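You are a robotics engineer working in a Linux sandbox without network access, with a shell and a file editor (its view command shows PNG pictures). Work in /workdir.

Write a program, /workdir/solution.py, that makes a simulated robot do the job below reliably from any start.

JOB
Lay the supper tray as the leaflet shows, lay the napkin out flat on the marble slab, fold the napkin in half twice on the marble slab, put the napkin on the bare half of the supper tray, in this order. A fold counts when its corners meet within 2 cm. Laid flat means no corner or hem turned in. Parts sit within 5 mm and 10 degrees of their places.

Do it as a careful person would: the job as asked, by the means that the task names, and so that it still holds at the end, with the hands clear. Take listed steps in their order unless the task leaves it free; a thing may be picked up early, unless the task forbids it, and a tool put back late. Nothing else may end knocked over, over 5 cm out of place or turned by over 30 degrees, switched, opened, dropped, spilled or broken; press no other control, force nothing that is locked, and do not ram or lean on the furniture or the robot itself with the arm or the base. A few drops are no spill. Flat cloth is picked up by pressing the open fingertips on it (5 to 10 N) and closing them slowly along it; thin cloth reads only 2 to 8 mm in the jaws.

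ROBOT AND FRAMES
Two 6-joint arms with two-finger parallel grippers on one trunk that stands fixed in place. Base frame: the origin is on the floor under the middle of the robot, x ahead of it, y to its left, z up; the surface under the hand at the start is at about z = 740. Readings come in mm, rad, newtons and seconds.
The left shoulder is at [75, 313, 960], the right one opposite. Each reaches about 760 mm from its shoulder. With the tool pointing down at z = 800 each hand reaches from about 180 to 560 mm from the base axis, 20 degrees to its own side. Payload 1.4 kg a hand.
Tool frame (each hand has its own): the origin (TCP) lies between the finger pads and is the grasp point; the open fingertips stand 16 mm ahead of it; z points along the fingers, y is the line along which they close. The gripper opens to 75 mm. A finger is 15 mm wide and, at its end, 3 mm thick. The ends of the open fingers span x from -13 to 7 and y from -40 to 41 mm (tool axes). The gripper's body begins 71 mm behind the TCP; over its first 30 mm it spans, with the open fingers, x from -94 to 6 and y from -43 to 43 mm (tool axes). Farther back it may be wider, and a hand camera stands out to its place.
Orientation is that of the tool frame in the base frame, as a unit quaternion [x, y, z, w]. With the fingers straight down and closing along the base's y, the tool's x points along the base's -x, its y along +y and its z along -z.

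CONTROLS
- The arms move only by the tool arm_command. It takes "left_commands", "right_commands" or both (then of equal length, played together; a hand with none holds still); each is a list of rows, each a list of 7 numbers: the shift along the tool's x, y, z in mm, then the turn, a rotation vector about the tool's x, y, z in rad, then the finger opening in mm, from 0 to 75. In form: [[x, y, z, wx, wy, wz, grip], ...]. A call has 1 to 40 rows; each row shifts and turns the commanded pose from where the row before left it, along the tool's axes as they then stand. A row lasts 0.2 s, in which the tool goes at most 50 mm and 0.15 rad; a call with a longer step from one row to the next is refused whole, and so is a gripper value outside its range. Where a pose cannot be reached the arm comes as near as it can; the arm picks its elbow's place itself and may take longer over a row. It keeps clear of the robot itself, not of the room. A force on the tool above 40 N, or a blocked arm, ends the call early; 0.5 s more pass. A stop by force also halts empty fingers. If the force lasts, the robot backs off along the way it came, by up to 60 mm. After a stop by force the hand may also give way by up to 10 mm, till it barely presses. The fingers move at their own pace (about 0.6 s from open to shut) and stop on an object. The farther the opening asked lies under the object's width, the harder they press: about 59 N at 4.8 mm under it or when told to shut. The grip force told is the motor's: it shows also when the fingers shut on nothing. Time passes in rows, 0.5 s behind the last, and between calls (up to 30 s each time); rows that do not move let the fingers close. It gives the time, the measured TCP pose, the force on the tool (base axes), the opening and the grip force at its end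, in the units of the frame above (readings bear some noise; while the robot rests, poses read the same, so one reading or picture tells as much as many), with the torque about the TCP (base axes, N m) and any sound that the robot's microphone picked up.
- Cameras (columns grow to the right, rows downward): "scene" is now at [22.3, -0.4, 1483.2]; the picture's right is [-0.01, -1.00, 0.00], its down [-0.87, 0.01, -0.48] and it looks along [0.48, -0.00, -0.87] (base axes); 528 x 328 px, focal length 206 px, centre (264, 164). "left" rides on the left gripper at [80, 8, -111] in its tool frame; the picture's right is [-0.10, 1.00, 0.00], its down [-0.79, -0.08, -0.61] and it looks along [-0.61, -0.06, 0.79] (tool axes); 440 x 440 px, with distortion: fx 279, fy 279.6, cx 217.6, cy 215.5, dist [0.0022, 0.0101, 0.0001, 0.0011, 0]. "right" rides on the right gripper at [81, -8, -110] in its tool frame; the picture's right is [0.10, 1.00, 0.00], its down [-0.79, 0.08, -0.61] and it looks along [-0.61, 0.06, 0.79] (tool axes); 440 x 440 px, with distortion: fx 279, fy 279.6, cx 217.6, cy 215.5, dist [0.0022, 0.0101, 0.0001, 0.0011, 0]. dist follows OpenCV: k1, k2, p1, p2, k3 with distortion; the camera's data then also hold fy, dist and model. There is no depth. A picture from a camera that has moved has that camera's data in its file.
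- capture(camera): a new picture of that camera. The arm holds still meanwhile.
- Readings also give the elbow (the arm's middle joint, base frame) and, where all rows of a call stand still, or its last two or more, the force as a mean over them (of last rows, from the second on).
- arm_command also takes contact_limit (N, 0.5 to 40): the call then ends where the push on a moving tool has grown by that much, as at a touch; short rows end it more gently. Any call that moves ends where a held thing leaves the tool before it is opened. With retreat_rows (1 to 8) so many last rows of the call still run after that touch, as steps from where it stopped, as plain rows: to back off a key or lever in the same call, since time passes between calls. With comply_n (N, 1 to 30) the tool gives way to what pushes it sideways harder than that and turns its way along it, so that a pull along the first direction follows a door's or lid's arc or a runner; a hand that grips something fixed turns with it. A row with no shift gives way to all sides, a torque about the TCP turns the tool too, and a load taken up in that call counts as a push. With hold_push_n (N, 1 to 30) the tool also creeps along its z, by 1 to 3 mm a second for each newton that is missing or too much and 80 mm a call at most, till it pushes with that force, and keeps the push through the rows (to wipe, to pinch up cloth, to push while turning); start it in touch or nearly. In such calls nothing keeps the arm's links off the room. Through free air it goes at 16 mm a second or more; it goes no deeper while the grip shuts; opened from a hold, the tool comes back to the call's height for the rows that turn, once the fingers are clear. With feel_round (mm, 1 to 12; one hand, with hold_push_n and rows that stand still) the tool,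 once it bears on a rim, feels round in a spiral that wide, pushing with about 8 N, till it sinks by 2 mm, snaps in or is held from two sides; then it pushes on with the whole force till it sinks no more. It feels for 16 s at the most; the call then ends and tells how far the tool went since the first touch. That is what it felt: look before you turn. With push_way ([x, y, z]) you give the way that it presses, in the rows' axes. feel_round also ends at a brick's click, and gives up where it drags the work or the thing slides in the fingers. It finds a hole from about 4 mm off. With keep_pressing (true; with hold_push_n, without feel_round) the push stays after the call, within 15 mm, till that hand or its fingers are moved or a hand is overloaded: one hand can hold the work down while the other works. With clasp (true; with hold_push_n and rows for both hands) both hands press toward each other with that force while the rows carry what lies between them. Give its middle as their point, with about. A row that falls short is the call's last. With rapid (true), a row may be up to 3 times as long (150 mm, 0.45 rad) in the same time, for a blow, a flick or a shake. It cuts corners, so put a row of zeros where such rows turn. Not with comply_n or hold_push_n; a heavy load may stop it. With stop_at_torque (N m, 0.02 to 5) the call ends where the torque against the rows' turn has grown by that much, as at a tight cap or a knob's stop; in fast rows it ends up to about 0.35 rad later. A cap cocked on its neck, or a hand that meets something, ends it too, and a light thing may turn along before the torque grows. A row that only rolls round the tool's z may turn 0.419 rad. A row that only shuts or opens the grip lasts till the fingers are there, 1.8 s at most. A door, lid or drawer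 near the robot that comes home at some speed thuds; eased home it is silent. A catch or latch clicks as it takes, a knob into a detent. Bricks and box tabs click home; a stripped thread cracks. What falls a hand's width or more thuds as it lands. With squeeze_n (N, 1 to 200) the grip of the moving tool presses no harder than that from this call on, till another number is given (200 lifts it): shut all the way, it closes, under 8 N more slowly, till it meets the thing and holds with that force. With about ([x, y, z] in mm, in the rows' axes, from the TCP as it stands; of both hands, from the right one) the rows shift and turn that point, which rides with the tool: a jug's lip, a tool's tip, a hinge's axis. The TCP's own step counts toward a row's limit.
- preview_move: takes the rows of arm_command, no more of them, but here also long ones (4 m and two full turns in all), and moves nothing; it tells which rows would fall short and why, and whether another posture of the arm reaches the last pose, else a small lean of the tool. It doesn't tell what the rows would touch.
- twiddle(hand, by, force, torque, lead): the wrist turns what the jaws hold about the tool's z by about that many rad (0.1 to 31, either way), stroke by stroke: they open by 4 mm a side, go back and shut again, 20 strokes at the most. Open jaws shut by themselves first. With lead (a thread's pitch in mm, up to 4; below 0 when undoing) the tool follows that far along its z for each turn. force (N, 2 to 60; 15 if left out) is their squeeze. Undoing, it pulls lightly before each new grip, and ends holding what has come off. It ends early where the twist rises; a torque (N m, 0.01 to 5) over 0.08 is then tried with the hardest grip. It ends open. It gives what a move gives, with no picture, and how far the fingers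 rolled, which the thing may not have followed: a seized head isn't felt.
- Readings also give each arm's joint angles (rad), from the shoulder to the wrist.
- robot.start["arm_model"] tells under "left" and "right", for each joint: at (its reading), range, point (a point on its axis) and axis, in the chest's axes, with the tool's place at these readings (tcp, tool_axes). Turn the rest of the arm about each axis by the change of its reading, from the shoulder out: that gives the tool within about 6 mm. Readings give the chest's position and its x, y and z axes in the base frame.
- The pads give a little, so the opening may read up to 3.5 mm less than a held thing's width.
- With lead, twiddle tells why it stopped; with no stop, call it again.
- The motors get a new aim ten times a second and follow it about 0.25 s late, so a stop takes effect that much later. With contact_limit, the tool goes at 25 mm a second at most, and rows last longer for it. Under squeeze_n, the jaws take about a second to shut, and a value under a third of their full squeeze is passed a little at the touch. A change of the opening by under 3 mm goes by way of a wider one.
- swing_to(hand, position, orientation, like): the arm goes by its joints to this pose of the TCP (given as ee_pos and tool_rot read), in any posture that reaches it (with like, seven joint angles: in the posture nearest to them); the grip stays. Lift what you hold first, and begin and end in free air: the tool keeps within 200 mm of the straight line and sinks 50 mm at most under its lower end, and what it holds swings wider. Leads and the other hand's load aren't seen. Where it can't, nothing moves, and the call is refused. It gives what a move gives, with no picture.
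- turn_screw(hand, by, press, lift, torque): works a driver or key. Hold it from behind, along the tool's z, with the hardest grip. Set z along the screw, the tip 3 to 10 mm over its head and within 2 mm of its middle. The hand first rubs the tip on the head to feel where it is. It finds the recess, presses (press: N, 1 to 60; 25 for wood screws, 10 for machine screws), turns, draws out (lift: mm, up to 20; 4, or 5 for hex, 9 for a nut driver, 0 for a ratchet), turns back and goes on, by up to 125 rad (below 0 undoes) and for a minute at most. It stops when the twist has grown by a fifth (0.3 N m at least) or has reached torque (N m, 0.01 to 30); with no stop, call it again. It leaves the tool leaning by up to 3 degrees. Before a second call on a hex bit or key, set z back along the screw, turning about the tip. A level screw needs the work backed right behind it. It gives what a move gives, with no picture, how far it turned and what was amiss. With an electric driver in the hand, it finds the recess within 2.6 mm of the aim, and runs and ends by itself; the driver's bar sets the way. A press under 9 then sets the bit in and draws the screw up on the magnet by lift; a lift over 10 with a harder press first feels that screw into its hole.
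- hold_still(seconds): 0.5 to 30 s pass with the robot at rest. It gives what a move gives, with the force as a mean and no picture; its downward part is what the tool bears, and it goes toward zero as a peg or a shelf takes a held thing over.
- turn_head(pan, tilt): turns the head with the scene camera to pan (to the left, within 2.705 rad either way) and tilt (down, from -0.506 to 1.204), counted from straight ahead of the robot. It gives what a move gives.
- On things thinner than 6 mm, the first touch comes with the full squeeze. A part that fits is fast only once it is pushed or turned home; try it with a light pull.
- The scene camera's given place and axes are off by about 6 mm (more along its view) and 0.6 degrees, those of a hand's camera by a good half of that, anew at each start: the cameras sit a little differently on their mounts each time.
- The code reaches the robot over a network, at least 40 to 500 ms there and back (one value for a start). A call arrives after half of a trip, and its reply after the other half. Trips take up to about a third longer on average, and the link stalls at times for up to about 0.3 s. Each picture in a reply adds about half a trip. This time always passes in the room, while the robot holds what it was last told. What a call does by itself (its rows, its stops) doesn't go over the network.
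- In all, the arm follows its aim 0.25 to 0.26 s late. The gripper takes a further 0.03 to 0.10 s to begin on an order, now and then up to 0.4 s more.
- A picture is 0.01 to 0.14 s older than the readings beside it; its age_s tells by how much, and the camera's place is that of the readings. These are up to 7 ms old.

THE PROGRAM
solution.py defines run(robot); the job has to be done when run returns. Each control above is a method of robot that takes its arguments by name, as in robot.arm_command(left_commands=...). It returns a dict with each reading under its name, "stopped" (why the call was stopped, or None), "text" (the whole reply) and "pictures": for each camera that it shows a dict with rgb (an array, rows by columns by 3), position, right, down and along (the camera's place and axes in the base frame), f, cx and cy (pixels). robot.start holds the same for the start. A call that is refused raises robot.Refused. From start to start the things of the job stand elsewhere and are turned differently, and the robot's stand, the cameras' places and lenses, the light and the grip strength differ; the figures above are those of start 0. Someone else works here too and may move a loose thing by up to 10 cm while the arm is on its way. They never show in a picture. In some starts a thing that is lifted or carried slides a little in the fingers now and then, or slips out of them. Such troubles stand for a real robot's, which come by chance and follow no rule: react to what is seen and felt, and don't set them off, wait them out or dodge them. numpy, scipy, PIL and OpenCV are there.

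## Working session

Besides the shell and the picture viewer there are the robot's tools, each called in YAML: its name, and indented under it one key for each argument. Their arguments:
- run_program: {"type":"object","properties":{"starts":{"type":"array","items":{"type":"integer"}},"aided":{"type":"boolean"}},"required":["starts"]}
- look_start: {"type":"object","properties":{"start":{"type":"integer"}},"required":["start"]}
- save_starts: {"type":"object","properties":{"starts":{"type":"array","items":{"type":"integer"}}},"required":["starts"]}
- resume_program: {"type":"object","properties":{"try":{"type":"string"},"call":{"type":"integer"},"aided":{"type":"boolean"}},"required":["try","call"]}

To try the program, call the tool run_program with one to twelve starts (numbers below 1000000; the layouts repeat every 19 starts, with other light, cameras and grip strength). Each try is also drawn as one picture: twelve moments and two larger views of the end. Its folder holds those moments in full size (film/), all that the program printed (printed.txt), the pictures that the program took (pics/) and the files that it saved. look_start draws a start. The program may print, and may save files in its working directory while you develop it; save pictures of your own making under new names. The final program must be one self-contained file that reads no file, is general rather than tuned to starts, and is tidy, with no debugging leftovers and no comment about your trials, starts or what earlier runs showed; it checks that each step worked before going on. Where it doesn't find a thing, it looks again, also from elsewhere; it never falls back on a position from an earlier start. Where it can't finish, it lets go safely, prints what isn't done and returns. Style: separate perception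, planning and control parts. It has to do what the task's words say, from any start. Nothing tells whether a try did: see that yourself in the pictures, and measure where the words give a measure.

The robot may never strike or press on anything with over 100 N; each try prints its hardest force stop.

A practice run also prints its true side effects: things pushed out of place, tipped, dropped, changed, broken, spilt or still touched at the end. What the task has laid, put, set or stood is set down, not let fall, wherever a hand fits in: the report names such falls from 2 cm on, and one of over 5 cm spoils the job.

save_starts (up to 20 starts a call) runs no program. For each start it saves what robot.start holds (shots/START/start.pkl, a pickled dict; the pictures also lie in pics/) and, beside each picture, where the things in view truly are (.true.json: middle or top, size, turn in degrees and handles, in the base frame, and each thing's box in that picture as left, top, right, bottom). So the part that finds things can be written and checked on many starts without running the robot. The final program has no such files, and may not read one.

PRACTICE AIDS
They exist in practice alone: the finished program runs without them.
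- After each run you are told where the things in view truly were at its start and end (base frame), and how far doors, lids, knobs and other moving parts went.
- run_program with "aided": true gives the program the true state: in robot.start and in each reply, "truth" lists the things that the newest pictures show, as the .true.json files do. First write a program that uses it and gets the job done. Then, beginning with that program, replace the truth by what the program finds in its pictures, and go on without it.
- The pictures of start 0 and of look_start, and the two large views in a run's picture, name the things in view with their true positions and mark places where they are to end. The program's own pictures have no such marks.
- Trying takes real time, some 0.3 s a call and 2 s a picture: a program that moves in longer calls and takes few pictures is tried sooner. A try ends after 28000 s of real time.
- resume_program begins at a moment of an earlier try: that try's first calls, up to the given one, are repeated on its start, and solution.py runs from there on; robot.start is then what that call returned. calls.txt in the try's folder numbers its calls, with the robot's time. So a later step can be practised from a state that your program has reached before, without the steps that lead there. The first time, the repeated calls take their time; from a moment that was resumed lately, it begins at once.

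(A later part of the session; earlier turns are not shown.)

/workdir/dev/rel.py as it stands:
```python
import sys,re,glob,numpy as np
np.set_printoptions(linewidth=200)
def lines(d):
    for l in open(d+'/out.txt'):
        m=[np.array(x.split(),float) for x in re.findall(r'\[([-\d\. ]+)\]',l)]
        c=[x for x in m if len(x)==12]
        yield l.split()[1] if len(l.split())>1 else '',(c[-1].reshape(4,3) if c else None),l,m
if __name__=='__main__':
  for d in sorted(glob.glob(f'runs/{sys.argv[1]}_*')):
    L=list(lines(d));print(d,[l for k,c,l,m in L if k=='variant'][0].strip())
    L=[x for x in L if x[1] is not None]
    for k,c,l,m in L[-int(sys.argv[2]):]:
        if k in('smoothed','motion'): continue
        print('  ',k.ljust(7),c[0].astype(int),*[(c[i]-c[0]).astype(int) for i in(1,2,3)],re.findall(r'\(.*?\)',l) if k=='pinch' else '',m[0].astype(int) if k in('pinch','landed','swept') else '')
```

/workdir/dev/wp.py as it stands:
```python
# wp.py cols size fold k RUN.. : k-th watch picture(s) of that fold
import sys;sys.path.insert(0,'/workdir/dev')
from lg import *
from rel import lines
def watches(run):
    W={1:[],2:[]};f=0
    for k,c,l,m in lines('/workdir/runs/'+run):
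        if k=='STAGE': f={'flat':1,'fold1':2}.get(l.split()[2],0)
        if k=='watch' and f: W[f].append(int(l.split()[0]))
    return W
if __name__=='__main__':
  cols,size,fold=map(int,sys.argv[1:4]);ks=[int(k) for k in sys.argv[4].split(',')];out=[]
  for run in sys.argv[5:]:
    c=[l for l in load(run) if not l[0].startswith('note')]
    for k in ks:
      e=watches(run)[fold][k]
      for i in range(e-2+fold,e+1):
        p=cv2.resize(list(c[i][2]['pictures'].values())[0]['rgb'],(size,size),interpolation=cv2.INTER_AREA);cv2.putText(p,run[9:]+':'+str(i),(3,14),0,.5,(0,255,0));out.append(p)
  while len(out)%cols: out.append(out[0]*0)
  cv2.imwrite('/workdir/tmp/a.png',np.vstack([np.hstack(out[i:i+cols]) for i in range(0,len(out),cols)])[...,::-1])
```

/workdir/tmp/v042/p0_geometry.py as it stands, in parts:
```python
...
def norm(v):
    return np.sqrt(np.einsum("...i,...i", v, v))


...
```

View /workdir/tmp/b.png

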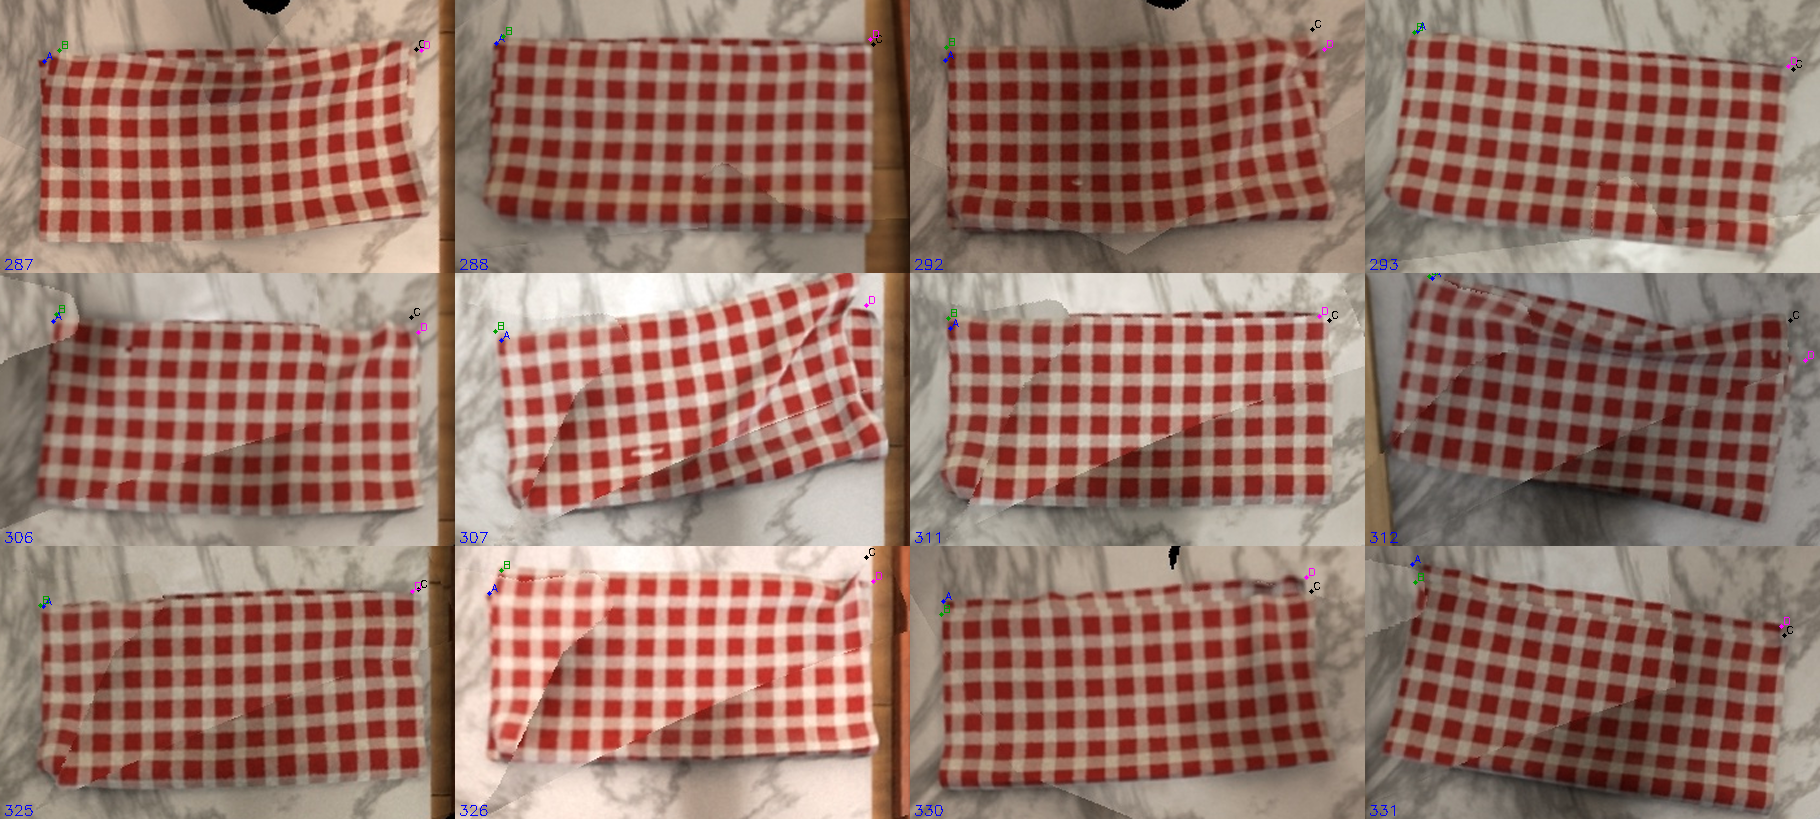

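```bash
cd /workdir/dev; cat wq.py; cat land.py; cat cache.py; python3 wq.py 1 0 047
```

```text
# wq.py hand k NNN.. : crops at the fingertips in the k-th watch of fold 1, sorted by the outcome
from wp import *
import glob
h,k=int(sys.argv[1]),int(sys.argv[2]);R=[]
for n in sys.argv[3:]:
  for d in sorted(glob.glob(f'/workdir/runs/{n}_*')):
    run=d.split('/')[-1];I=None;e=None;tip=None
    for kk,c,l,m in lines(d):
        if c is not None: C=c
        if kk=='STAGE' and 'flat' in l and I is None: I=np.argsort(np.arctan2(*(C-C.mean(0))[:,1::-1].T)%(2*np.pi))
        if kk=='landed' and I is not None and tip is None and len(m[0])==6: tip=m[0][3*h:3*h+3]-C[I][(0,3)[h]]
        if kk=='STAGE' and 'fold1' in l and e is None: e=(C[I][1]-C[I][0],C[I][2]-C[I][3])
    if e is None or tip is None: continue
    try: c=[l for l in load(run) if not l[0].startswith('note')]
    except Exception: continue
    p=list(c[watches(run)[1][k]-1+h][2]['pictures'].values())[0]['rgb'][0:260,130:310].copy()
    cv2.putText(p,run[1:3]+':'+run[9:],(3,14),0,.45,(0,120,0));cv2.putText(p,f'{e[0][0]:.0f} {e[1][0]:.0f} s{e[h][0]-tip[0]:.0f}',(3,250),0,.55,(0,255,0),2);R.append((e[h][0]-tip[0],p))
out=[p for _,p in sorted(R,key=lambda r:r[0])];cols=9
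while len(out)%cols: out.append(out[0]*0)
cv2.imwrite('/workdir/tmp/a.png',np.vstack([np.hstack(out[i:i+cols]) for i in range(0,len(out),cols)])[...,::-1])
# cache of in-hand views of the folds
from cache import *
from rel import lines
import copy
def folds(run):
    f=f'/workdir/tmp/l_{run}.pkl'
    if not os.path.exists(f):
        V=views(run);I=None;E=[]
        for k,c,l,m in lines('/workdir/runs/'+run):
            if c is not None: C=c
            if k=='STAGE' and 'flat' in l: I=np.argsort(np.arctan2(*(C-C.mean(0))[:,1::-1].T)%(2*np.pi))
            if I is None: continue
            if k=='pinch': E.append(dict(n=len(m[0])//3,watch=[],run=run,call=int(l.split()[0])))
            if E and k=='watch':
                i=int(l.split()[0]);E[-1]['watch'].append(([{a:b for a,b in V[j].__dict__.items() if a in('rgb','matrix','dist','opening','tool','place','axes','q')}|dict(white=V[j].model.white) for j in range(i-E[-1]['n']+1,i+1)],C[I]+[0,0,740],m[1].reshape(-1,3) if len(m)>2 else 0))
            elif E and k in('pinch','landed','opened','risen','smoothed','LOOK'): E[-1].setdefault(k,C[I]+[0,0,740])
        pickle.dump([e for e in E if 'opened' in e],open(f,'wb'))
    E=pickle.load(open(f,'rb'))
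    for e in E:
        for w in e['watch']:
            for i,d in enumerate(w[0]):
                v=w[0][i]=S.View.__new__(S.View);v.__dict__=d;lg=np.log(S.blur(v.rgb,.7)+6);v.redness=lg@np.float32([1,-2,1])
    return E
def allfolds(n,*ns):
    for r in runs(*ns):
        if os.path.exists(f'/workdir/runs/{r}/log.pkl') and 'watch' in open(f'/workdir/runs/{r}/out.txt').read():
            for e in folds(r):
                if e['n']==n: yield e
if __name__=='__main__':
    ims=[]
    for e in allfolds(2,*sys.argv[2:]):
        vs,C,t=e['watch'][-1];y=S.unit((C[0]-C[3])*[1,1,0]);x=np.cross(y,S.UP);h=int(sys.argv[1])
        a,b=np.mgrid[25:-185:-1,(35,125)[h]:(-125,-35)[h]:-1];o=S.at_height(C[(0,3)[h]],748)
        im=S.sample(vs[h].rgb,vs[h].project(o+a[...,None]*x+b[...,None]*y));im=np.uint8(np.clip(im*(200/np.percentile(im,95)),0,255))
        F=e['LOOK'];d=(F[1]-F[0],F[2]-F[3])[h];im=cv2.resize(im,None,fx=1.3,fy=1.3)
        for k in(25,25+144): cv2.line(im,(190 if h else 0,int(k*1.3)),(208 if h else 18,int(k*1.3)),(0,0,255))
        cv2.putText(im,f"{e['run'][9:]} {d@x:.0f},{d@y:.0f} t{(t[h]-o)@x:.0f}",(2,14),0,.5,(0,0,255));ims.append((d@x,im))
    save([i for _,i in sorted(ims,key=lambda a:a[0])],8)
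# cached overview mosaics: (run, call, stage, Napkin-like data, true corners, open)
import sys;sys.path.insert(0,'/workdir/dev')
from vw import *
class FarTray:
    def distance(s,p): return np.full(p.shape[:-1],99.)
def overviews(run):
    f=f'/workdir/tmp/o_{run}.pkl'
    if not os.path.exists(f):
        out=[]
        for i,vs,m,C,o in looks(run):
            g=S.Grid(m-260,m+260);pts=g.points(m[2]+3);red,seen=S.mosaic(vs,pts,lambda v:v.redness);rgb=np.uint8(S.mosaic(vs,pts,lambda v:v.rgb)[0])
            out.append(dict(run=run,call=i,m=m,C=C,open=o,red=np.float16(red),seen=seen,rgb=cv2.imencode('.jpg',rgb)[1],tray=np.array(vs[-1].truth['supper tray']['centre']),eye=[v.place for v in vs]))
        pickle.dump(out,open(f,'wb'))
    O=pickle.load(open(f,'rb'));st={int(l.split()[0]):l.split()[2] for l in open(f'/workdir/runs/{run}/out.txt') if ' STAGE ' in l}
    for o in O: o['stage']=st.get(o['call'],'')
    return O
def napkin(o):
    L=np.log(S.blur(cv2.imdecode(o['rgb'],1),.7)+6);y=L@[0,2,-2];m=o['seen']&(np.abs(o['red'])<.1)&(L[...,1]>4.6)
    it=iter([np.float32(o['red']),y-np.percentile(y[m],15)-.02]);keep=S.mosaic;S.mosaic=lambda *a:(next(it),o['seen'])
    try: return S.Napkin([],o['m'],S.Box(o['tray'],[170,115,11]))
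    finally: S.mosaic=keep
def runs(*ns): return [d.split('/')[-1] for n in ns for d in sorted(glob.glob(f'/workdir/runs/{n}_*'))]
if __name__=='__main__':
    for r in runs(*sys.argv[1:]): overviews(r)
```

```bash
cd /workdir/dev; python3 wq.py 1 0 047 044 042; cp ../tmp/a.png ../tmp/b.png; time python3 land.py 1 047 044
```

```text
real	0m11.512s
user	0m11.453s
sys	0m0.202s
```

View /workdir/tmp/b.png

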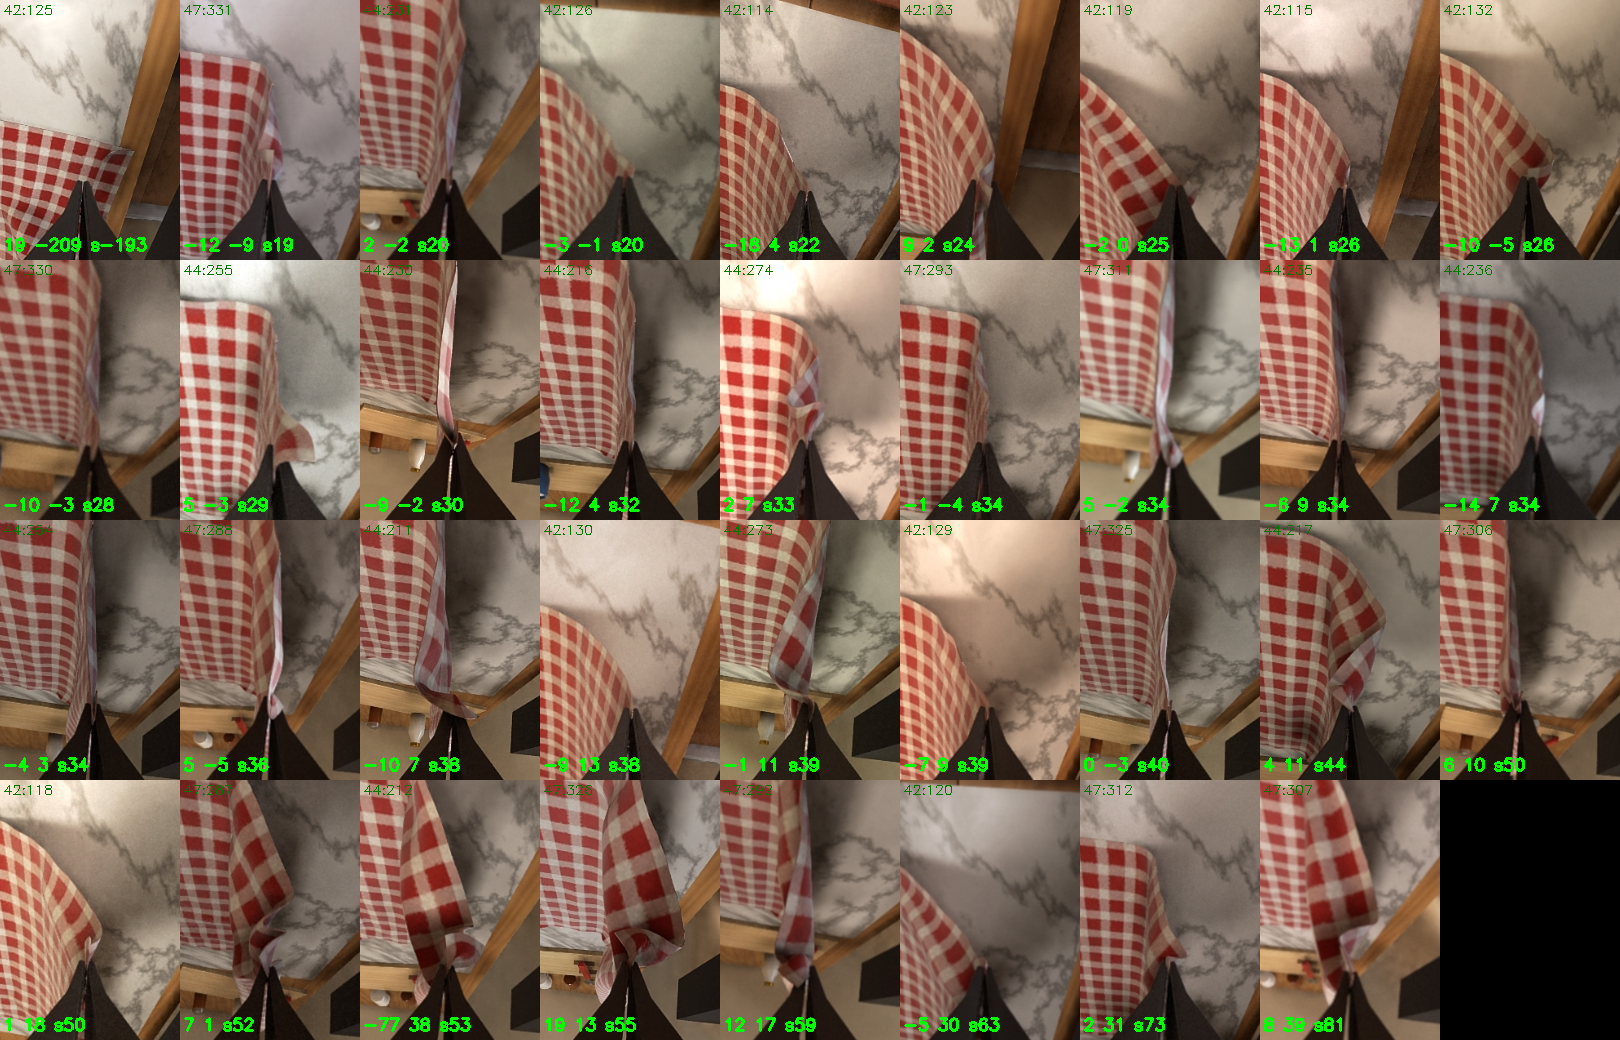

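View /workdir/tmp/a.png

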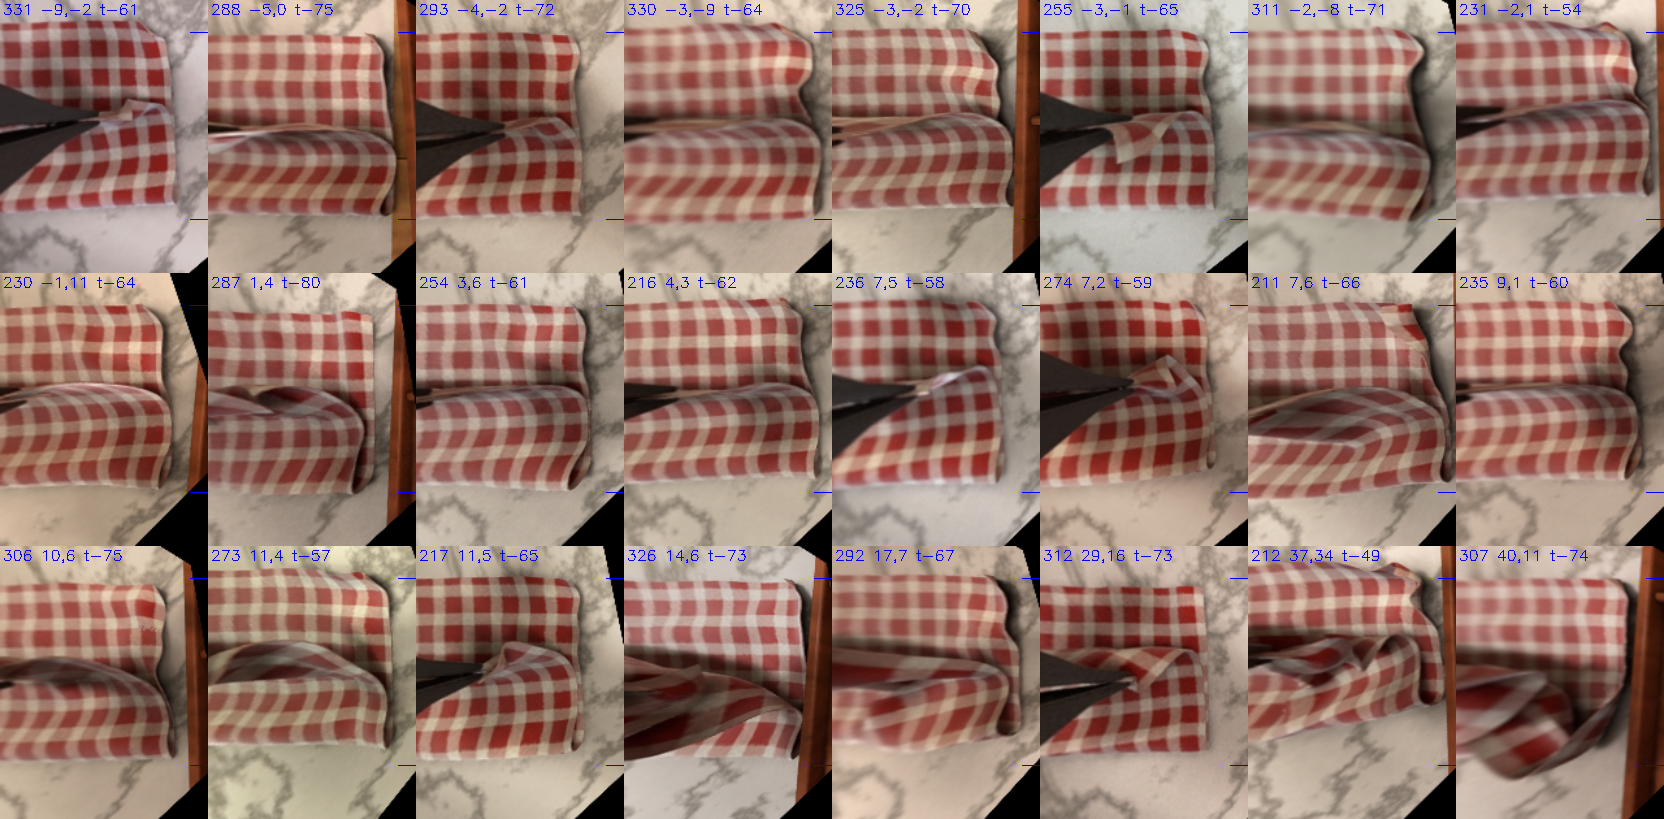

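```bash
cd /workdir/dev; cat rel.py | head -30; cat > t_st.py <<'E'
import sys,glob,re,numpy as np
from rel import lines
R=[]
for n in sys.argv[1:]:
  for d in sorted(glob.glob(f'/workdir/runs/{n}_*')):
    I=None;e={}
    for k,c,l,m in lines(d):
        if c is not None: C=c
        if k=='STAGE' and 'flat' in l and I is None: I=np.argsort(np.arctan2(*(C-C.mean(0))[:,1::-1].T)%(2*np.pi));e['look']=C[I]
        if I is None: continue
        if k=='LOOK' and 'landed' not in e: e={'look':C[I]}
        if k=='pinch' and 'pinch' not in e: e['pinch']=C[I];e['pt']=m[-2].reshape(-1,3) if len(m[-2])==6 else None;e['info']=re.findall(r'\((.*?)\)',l)
        if k=='watch' and 'w' not in e: e['w']=C[I];e['wt']=m[1].reshape(-1,3) if len(m)>2 else None
        if k=='landed' and 'landed' not in e and 'w' in e: e['landed']=C[I];e['lt']=m[0].reshape(-1,3)
        if k=='STAGE' and 'fold1' in l: e['end']=C[I];break
    if 'end' not in e or e['wt'] is None: continue
    o=[]
    for h,(b,t) in enumerate(((0,1),(3,2))):
        x=e['look'][b]-e['look'][t];x[2]=0;x/=np.linalg.norm(x);y=np.cross([0,0,1],x)
        o.append([(e['end'][t]-e['end'][b]-e['lt'][h]+e['landed'][b])@x,(e['pinch'][b]-e['look'][b])@x,(e['pinch'][b]-e['pt'][h])@x,(e['w'][b]-e['wt'][h])@x,e['look'][t,2],(e['look'][b]-e['look'][t])@x,(e['pt'][h]-e['look'][t])@x,(e['pt'][h]-e['look'][t])@y,*(e['pinch'][t]-e['pt'][h]),float(e['info'][h].split(',')[2])])
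    R.append((d[14:17]+d[23:],np.array(o)))
if __name__=='__main__':
  print('stored dfar far@pinch far@watch z len bite inset  p  tilt')
  for nm,o in sorted(R,key=lambda r:r[1][1,0]): print(nm.ljust(7),' '.join(f'{v:4.0f}' for v in o[1]),'  |L',' '.join(f'{v:4.0f}' for v in o[0]))
E
python3 t_st.py 042 043 044 047
```

```text
import sys,re,glob,numpy as np
np.set_printoptions(linewidth=200)
def lines(d):
    for l in open(d+'/out.txt'):
        m=[np.array(x.split(),float) for x in re.findall(r'\[([-\d\. ]+)\]',l)]
        c=[x for x in m if len(x)==12]
        yield l.split()[1] if len(l.split())>1 else '',(c[-1].reshape(4,3) if c else None),l,m
if __name__=='__main__':
  for d in sorted(glob.glob(f'runs/{sys.argv[1]}_*')):
    L=list(lines(d));print(d,[l for k,c,l,m in L if k=='variant'][0].strip())
    L=[x for x in L if x[1] is not None]
    for k,c,l,m in L[-int(sys.argv[2]):]:
        if k in('smoothed','motion'): continue
        print('  ',k.ljust(7),c[0].astype(int),*[(c[i]-c[0]).astype(int) for i in(1,2,3)],re.findall(r'\(.*?\)',l) if k=='pinch' else '',m[0].astype(int) if k in('pinch','landed','swept') else '')
stored dfar far@pinch far@watch z len bite inset  p  tilt
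042125  -190  -11  247  209   14  234  -24   13   12  -14    0    5   |L   27   -5  251  210    1  282   26   -8   -1    4    2    0
043192   -47  -20  232  235   19  275   23   -5    7  -29    3   29   |L -285   12  -13   -4    1  282  307  243  247 -289  -10    0
043193    15   -2  262  168    3  281   17   32   -8  -26   10   29   |L   30  -12  254  158    1  287   20  -10    2    5    0    0
044231    19   -9  250  143    1  276   17   18    2  -17   -1   34   |L   29  -12  247  157   15  273   15  -17    0   12   20    0
047331    20  -10  254  154   12  269    5   30   -8  -29    5   10   |L   11   -4  261  168   14  267    3  -10    3    8   14    0
042126    21   -6  249  187    1  271   15    8    2   -2    0    4   |L   19   -5  263  200   11  285   17  -13   -1   13   17    0
043198    22   -5  254  163    7  281   23   26    1  -26   11   14   |L   25   -5  259  171   15  273    9  -15    2    9   19    0
042114    22   -6  256  186   11  274   11    8    2   -7   13    5   |L   13   -3  256  196   14  279   20  -19   -3   17   19    0
043179    23  -11  255  158    1  289   23   34    0  -30    5    0   |L -235   -4  261  194   16  274    9   -6    5   -1    9  -19
042123    24   -9  253  175    7  283   21    8   -7  -13   14    9   |L   24   -5  246  173   17  268   17   -8   -3   -6   17    0
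042119    25   -7  257  181   16  281   17    4   -9    2    1    5   |L   15   -4  262  194   12  288   22  -22   -4   20   15   -5
042132    25  -11  259  196    1  287   16   16    3  -13    0    5   |L   14   -3  266  199   16  272    3  -10   -1   10   17    0
042115    26   -7  262  191    7  282   13   14    0  -16   12    5   |L   13   -3  259  193   13  279   17  -17    0   16   16    0
047330    27   -2  253  160   10  277   22   27    5  -26   14   35   |L   14   -7  263  171   12  284   14  -18    0   18   17    0
044230    27   -5  262  157    1  283   16   31    7  -30   -1   44   |L   20   -6  268  175   16  281    7  -11    1   10   17    0
044255    28   -3  250  150    1  274   21   26  -11  -22   27    9   |L   31   -8  251  160   18  277   19  -11    2    5   27    5
044274    32  -10  251  151    1  282   22   28   -7  -16   -7    5   |L   32  -10  254  169   16  279   15  -20    0    8   18    5
044216    32   -0  249  152    5  271   22   20    3  -23    1   29   |L   19   -2  266  172   15  275    7  -16    2   16   15    0
047311    32  -10  257  151    5  288   21   25   -3  -16    8   40   |L   27   -4  265  169   12  284   15  -16    2   13   17    0
044235    33   -7  254  149   17  277   16   24    3  -23    5   34   |L   23   -4  255  165   15  268    9  -17    2   16   18    0
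044254    33   -9  261  158    1  292   21   19    0  -23    1   34   |L   25  -10  253  167   17  275   12  -17   -1   11   22    0
044236    33   -6  257  164    4  275   12   25    2  -26   14   15   |L   18   -2  262  177   15  270    6  -16    2   13   18    0
047293    35   -8  257  157    1  284   19   27    2  -24    2   10   |L   29   -7  261  174   16  281   14  -17    1   15   18    5
047288    36   -5  262  157   13  286   19   20   -3  -14   11   34   |L   21   -8  258  164   12  283   17  -18    1   16   15    0
044211    36  -12  257  148    2  284   15   29  -10  -15    4   40   |L   21   -6  266  175   15  277    5  -12    5    8   16    0
043197    36   -4  248  147    8  271   19   32   -2  -30    1   30   |L   35  -13  254  163   16  276   10  -13    3    3   21    0
044273    37  -16  250  136    2  283   16   25    2  -16   15   39   |L   20   -6  255  171   13  281   19  -12    0   11   17    0
047325    37   -8  253  157    1  280   18   30    5  -27    1   35   |L   24   -6  262  173   16  272    4   -9    3    7   16    0
043173    38  -19  242  138    7  278   17   32    6  -23    5    5   |L   23   -5  265  163   16  273    3   -7    3    6   16    0
042130    38  -11  248  182    1  286   27    9    2   -8    3    0   |L   17   -5  261  196   16  275    9  -18    2   17   15   -5
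042129    39   -9  254  182    1  285   22    9    2   -7    2    4   |L   23   -9  255  196    2  289   25  -20    4   12   16    0
043160    40  -16  251  169    1  278   11   32    2  -32    5    0   |L -226   -6  261  193   18  276    9  -11    5    5   16  -14
044217    42  -16  254  148    1  287   17   31   -8  -20    7   15   |L   30  -16  247  160   15  275   12  -13    1    4   22    0
043159    42   -8  262  158   18  286   16   22    0  -29   18   40   |L   28   -6  256  163   13  283   20  -12    1    7   18    0
043155    43   -6  263  158   12  284   15   26    4  -27    3   35   |L   18   -7  268  168    1  282    8   -2    1    1    1    0
043178    46  -11  252  149    1  284   21   28   -5  -25   -1   39   |L   31   -8  257  165   13  284   19  -13    2    8   17    0
042118    49  -13  253  179    8  285   19   13    2  -13    0    5   |L   31  -17  244  185   16  273   12  -13    0    5   20   -5
047306    51   -7  258  161    1  284   19   28    5  -12   -1   35   |L   30   -3  266  167    6  284   15   -9    4    4   19    0
047287    51  -14  261  163   17  288   13   31   18  -27    9   34   |L   35  -10  267  168   26  283    6   -2    2   -1   23    0
043154    52  -14  263  148    1  291   15   36   11  -30    7   45   |L   34   -6  265  167   16  272    1   -2    4    1   16    0
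044212    54  -10  243  132   11  270   17   27    0  -21    3   35   |L  -51  -13  251  144   15  275   11  -20    1    9   22    0
047326    55   -8  261  146   12  289   20   21   -4  -15   10   40   |L   37   -9  256  152   16  272    8  -15    0    5   20    0
047292    57  -13  255  147    1  285   17   27    5  -25   16   45   |L   27   -6  254  165   15  269    9  -15    0   13   15    0
042120    63  -14  253  179    5  277   10   20    5   -7    6    0   |L   25   -7  270  201   15  280    3   -7    6    6   12   -5
043174    64  -13  253  146   20  282   16   14    2    2   19   40   |L   27   -6  258  152   13  284   20  -17    1   12   18    0
047312    73  -12  264  169   13  286   10   21    0  -19   10   10   |L   32  -18  249  173   16  278   10  -13    0    0   24    0
047307    80  -12  259  155    1  289   17   22    5  -29   10   40   |L   23   -7  254  162   13  280   19  -14    0   11   16    0
```

```bash
cd /workdir/dev; cat > t_tr.py <<'E'
import sys,glob,re,numpy as np
from rel import lines
f=lambda v:'('+','.join(f'{int(x):3d}' for x in v)+')'
for n in sys.argv[1:]:
  for d in sorted(glob.glob(f'/workdir/runs/{n}_*')):
    I=None;S=[];done=False
    for k,c,l,m in lines(d):
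        if c is not None: C=c
        if k=='STAGE' and 'flat' in l and I is None: I=np.argsort(np.arctan2(*(C-C.mean(0))[:,1::-1].T)%(2*np.pi))
        if I is None: continue
        if k in('LOOK','pinch','landed','swept'): S.append((k,C[I],l))
        if k=='STAGE' and 'tray' in l: done=True;break
    if not done: continue
    S=S[-5:];c0=S[0][1]
    print(d[14:17]+d[23:],re.findall(r'\((.*?),',S[1][2]),'B C D',' | '.join(k[0]+''.join(f((c[i]-c[0]-c0[i]+c0[0])[:2]) for i in(1,2,3)) for k,c,l in S[1:]))
E
python3 t_tr.py 042 044 047; python3 sv.py 044 ironed,tray 110 110 1.1 6
```

```text
042114 ['2.7'] B C D p(  0, -2)(  0,  1)(  7, -8) | l(  0, -7)( -4, -4)(  6,-19) | s(  0, -7)( -3, -3)(  8,-16) | L(  0, -7)( -3, -3)(  8,-16)
042115 ['2.4'] B C D p(  1,  0)(  1, -1)(  0, -1) | l(  2, -1)(  5, -3)(  3,  0) | s(  1, -2)(  4, -3)(  0, -3) | L(  1, -2)(  4, -4)(  0, -3)
042118 ['3.0'] B C D p(  0, -1)(  0,  0)(  1,  1) | l( -1, -2)( -1, -4)(  3, -4) | s( -1, -2)( -1, -4)(  3, -6) | L( -1, -2)(  0, -4)(  3, -6)
042119 ['2.5'] B C D p(  1,  0)(  1, -1)( -1, -6) | l(  0, -3)(  0, -4)(  2,-14) | s(  0, -3)(  0, -4)(  2,-14) | L(  0, -3)(  0, -4)(  2,-14)
042120 ['3.0'] B C D p(  1, -1)(  0,  0)( -1, -1) | l( -1,  0)(  3,  6)(  4, -5) | s(  0,  0)(  3,  5)(  4, -6) | L(  0,  0)(  3,  5)(  4, -6)
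042123 ['3.8'] B C D p( -2,  2)( -2,  2)(  0,  1) | l( -2, -5)( -1, -8)(  4,-11) | s( -1, -4)( -2, -9)(  6,-15) | L( -1, -3)( -2, -9)(  7,-16)
042126 ['8.3'] B C D p( -1,  0)( -1,  0)(  0, -7) | l(  0, -1)(  0, -3)(  1,-13) | s(  0, -2)(  0, -4)(  1,-13) | L(  0, -2)(  0, -4)(  1,-13)
042129 ['2.3'] B C D p(  0, -1)( -1, -1)(  0,  3) | l(  0,  0)(  0, -3)(  5, -1) | s(  0, -1)( -1, -3)(  4, -2) | L(  0, -1)( -1, -3)(  4, -1)
042130 ['1.9'] B C D p(  0,  1)(  0,  0)(  0,  0) | l(  0,  1)(  1,  2)(  4, -2) | s(  0,  1)(  1,  2)(  4, -2) | L(  0,  1)(  1,  2)(  4, -2)
042132 ['7.1'] B C D p(  0,  0)(  0, -2)(  0, -6) | l(  0,  2)( -1, -6)( -5,-16) | s(  0,  2)( -2, -6)( -3,-18) | L(  0,  2)( -2, -6)( -3,-18)
044211 ['3.5'] B C D p(  3,  0)(  2,  1)(  3,  3) | l(  1, -3)(  1,  1)( 12,  5) | s(  1, -2)(  2,  1)( 12,  6) | L(  1, -2)(  2,  1)( 12,  6)
044216 ['2.5'] B C D p(  0,  0)( -1,  2)(  0,  0) | l( -1, -1)( -6, -1)(  0, -5) | s( -1, -1)( -6, -1)(  0, -5) | L( -1, -1)( -6, -1)(  0, -5)
044217 ['1.8'] B C D p(  0,  0)(  0,  0)(  0, -1) | l( -1,  1)(  1, -1)(  3, -5) | s(  0,  0)(  1, -2)(  3, -6) | L(  0,  1)(  1, -2)(  3, -6)
044230 ['2.2'] B C D p(  0, -1)( -1,  0)(  0,  1) | l(  0, -5)( -2, -8)( -1, -5) | s(  0, -4)( -2, -8)(  0, -5) | L(  0, -4)( -2, -8)(  0, -5)
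044231 ['2.0'] B C D p( -1,  0)( -1, -1)( -1, -1) | l( -2, -1)( -2, -7)(  0, -9) | s( -2,  0)( -2, -6)(  0, -9) | L( -2,  0)( -2, -6)(  0, -9)
044235 ['2.8'] B C D p(  0,  0)(  1,  0)(  0,  1) | l(  1, -1)(  3, -4)(  3, -3) | s(  1, -2)(  3, -4)(  3, -3) | L(  1, -2)(  3, -4)(  3, -3)
044236 ['2.4'] B C D p( -1, -1)( -1,  0)( -1, -2) | l( -3, -3)( -4, -5)( -1, -8) | s( -3, -4)( -4, -5)( -1, -9) | L( -3, -4)( -4, -5)( -1, -9)
044254 ['2.2'] B C D p(  0,  0)(  0,  0)(  0,  0) | l( -1, -2)( -1, -3)(  1, -3) | s( -1, -2)(  0, -3)(  1, -3) | L( -1, -2)(  0, -3)(  1, -3)
044255 ['2.6'] B C D p(  0,  1)( -2, -2)(  3,  2) | l(  0, -1)( -2, -3)(  6, -3) | s(  0,  0)( -5, -4)( -5, -7) | L(  0,  0)( -5, -4)( -5, -7)
044273 ['2.1'] B C D p( -1, -1)( -1, -1)(  0, -5) | l( -2, -1)( -1, -3)(  4,-18) | s( -3, -1)( -2, -2)(  3,-18) | L( -3, -1)( -2, -2)(  3,-18)
044274 ['2.0'] B C D p(  0,  0)( -2, -1)( -2, -2) | l( -1,  0)( -2, -2)( -1, -8) | s( -2,  1)( -3, -2)( -2, -7) | L( -2,  1)( -3, -2)( -2, -7)
047287 ['1.9'] B C D p(  0,  0)( -1,  0)(  0,  0) | l( -2,  3)( -3,  2)( 10,-19) | s( -2,  2)( -5,  0)(  6,-22) | L( -2,  2)( -4,  0)(  7,-22)
047292 ['2.0'] B C D p(  1,  0)( -2, -1)(  0, -1) | l( -1,  1)( -3, -1)( -1, -2) | s( -1,  0)( -4, -2)( -1, -3) | L( -1,  0)( -4, -2)( -1, -3)
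047293 ['2.4'] B C D p(  0,  0)(  1,  0)( -2, -3) | l(  0,  1)(  4,  5)(  4, 21) | s(  0,  1)(  4,  6)(  5, 19) | L(  0,  1)(  4,  6)(  5, 19)
047306 ['1.9'] B C D p(  1,  0)( -1, -1)(  0, -1) | l(  0,  2)( -1, -2)(  2,-13) | s(  0,  1)( -1, -3)(  2,-14) | L(  0,  1)( -1, -3)(  2,-14)
047311 ['2.3'] B C D p( -1, -1)(  0, -1)(  0, -4) | l(  0, -2)(  0, -6)(  3, -8) | s(  1, -2)(  1, -5)(  4, -7) | L(  1, -2)(  1, -5)(  4, -7)
047312 ['2.3'] B C D p(  0,  0)(  0, -1)( -1,  2) | l(  0, -2)( -1, -1)(  1,  0) | s(  1, -1)( -1, -1)(  2,  0) | L(  1, -1)(  0, -1)(  2,  0)
047325 ['2.0'] B C D p(  0,  0)( -2, -2)( -3,  0) | l( -1, -1)( -1, -4)(  8,  2) | s( -1, -1)( -1, -4)(  8,  3) | L( -1, -1)( -1, -3)(  8,  3)
047326 ['2.6'] B C D p(  2, -1)(  2, -1)(  3, -2) | l( -1, -1)(  2, -5)(  4, -7) | s( -1, -2)(  2, -6)(  4, -9) | L( -1, -2)(  2, -6)(  4, -9)
047330 ['2.6'] B C D p( -1, -1)( -3,  1)( -1, -2) | l( -1, -6)( -9, -7)( -3, -7) | s( -1, -6)( -9, -7)( -5, -7) | L( -1, -5)( -9, -7)( -5, -7)
047331 ['3.1'] B C D p( -1, -1)( -2, -1)(  2, -4) | l(  1, -1)(  2, -2)(  5, -7) | s(  0, -1)( -1, -3)(  3,-10) | L(  0, -1)( -1, -3)(  3,-10)
```

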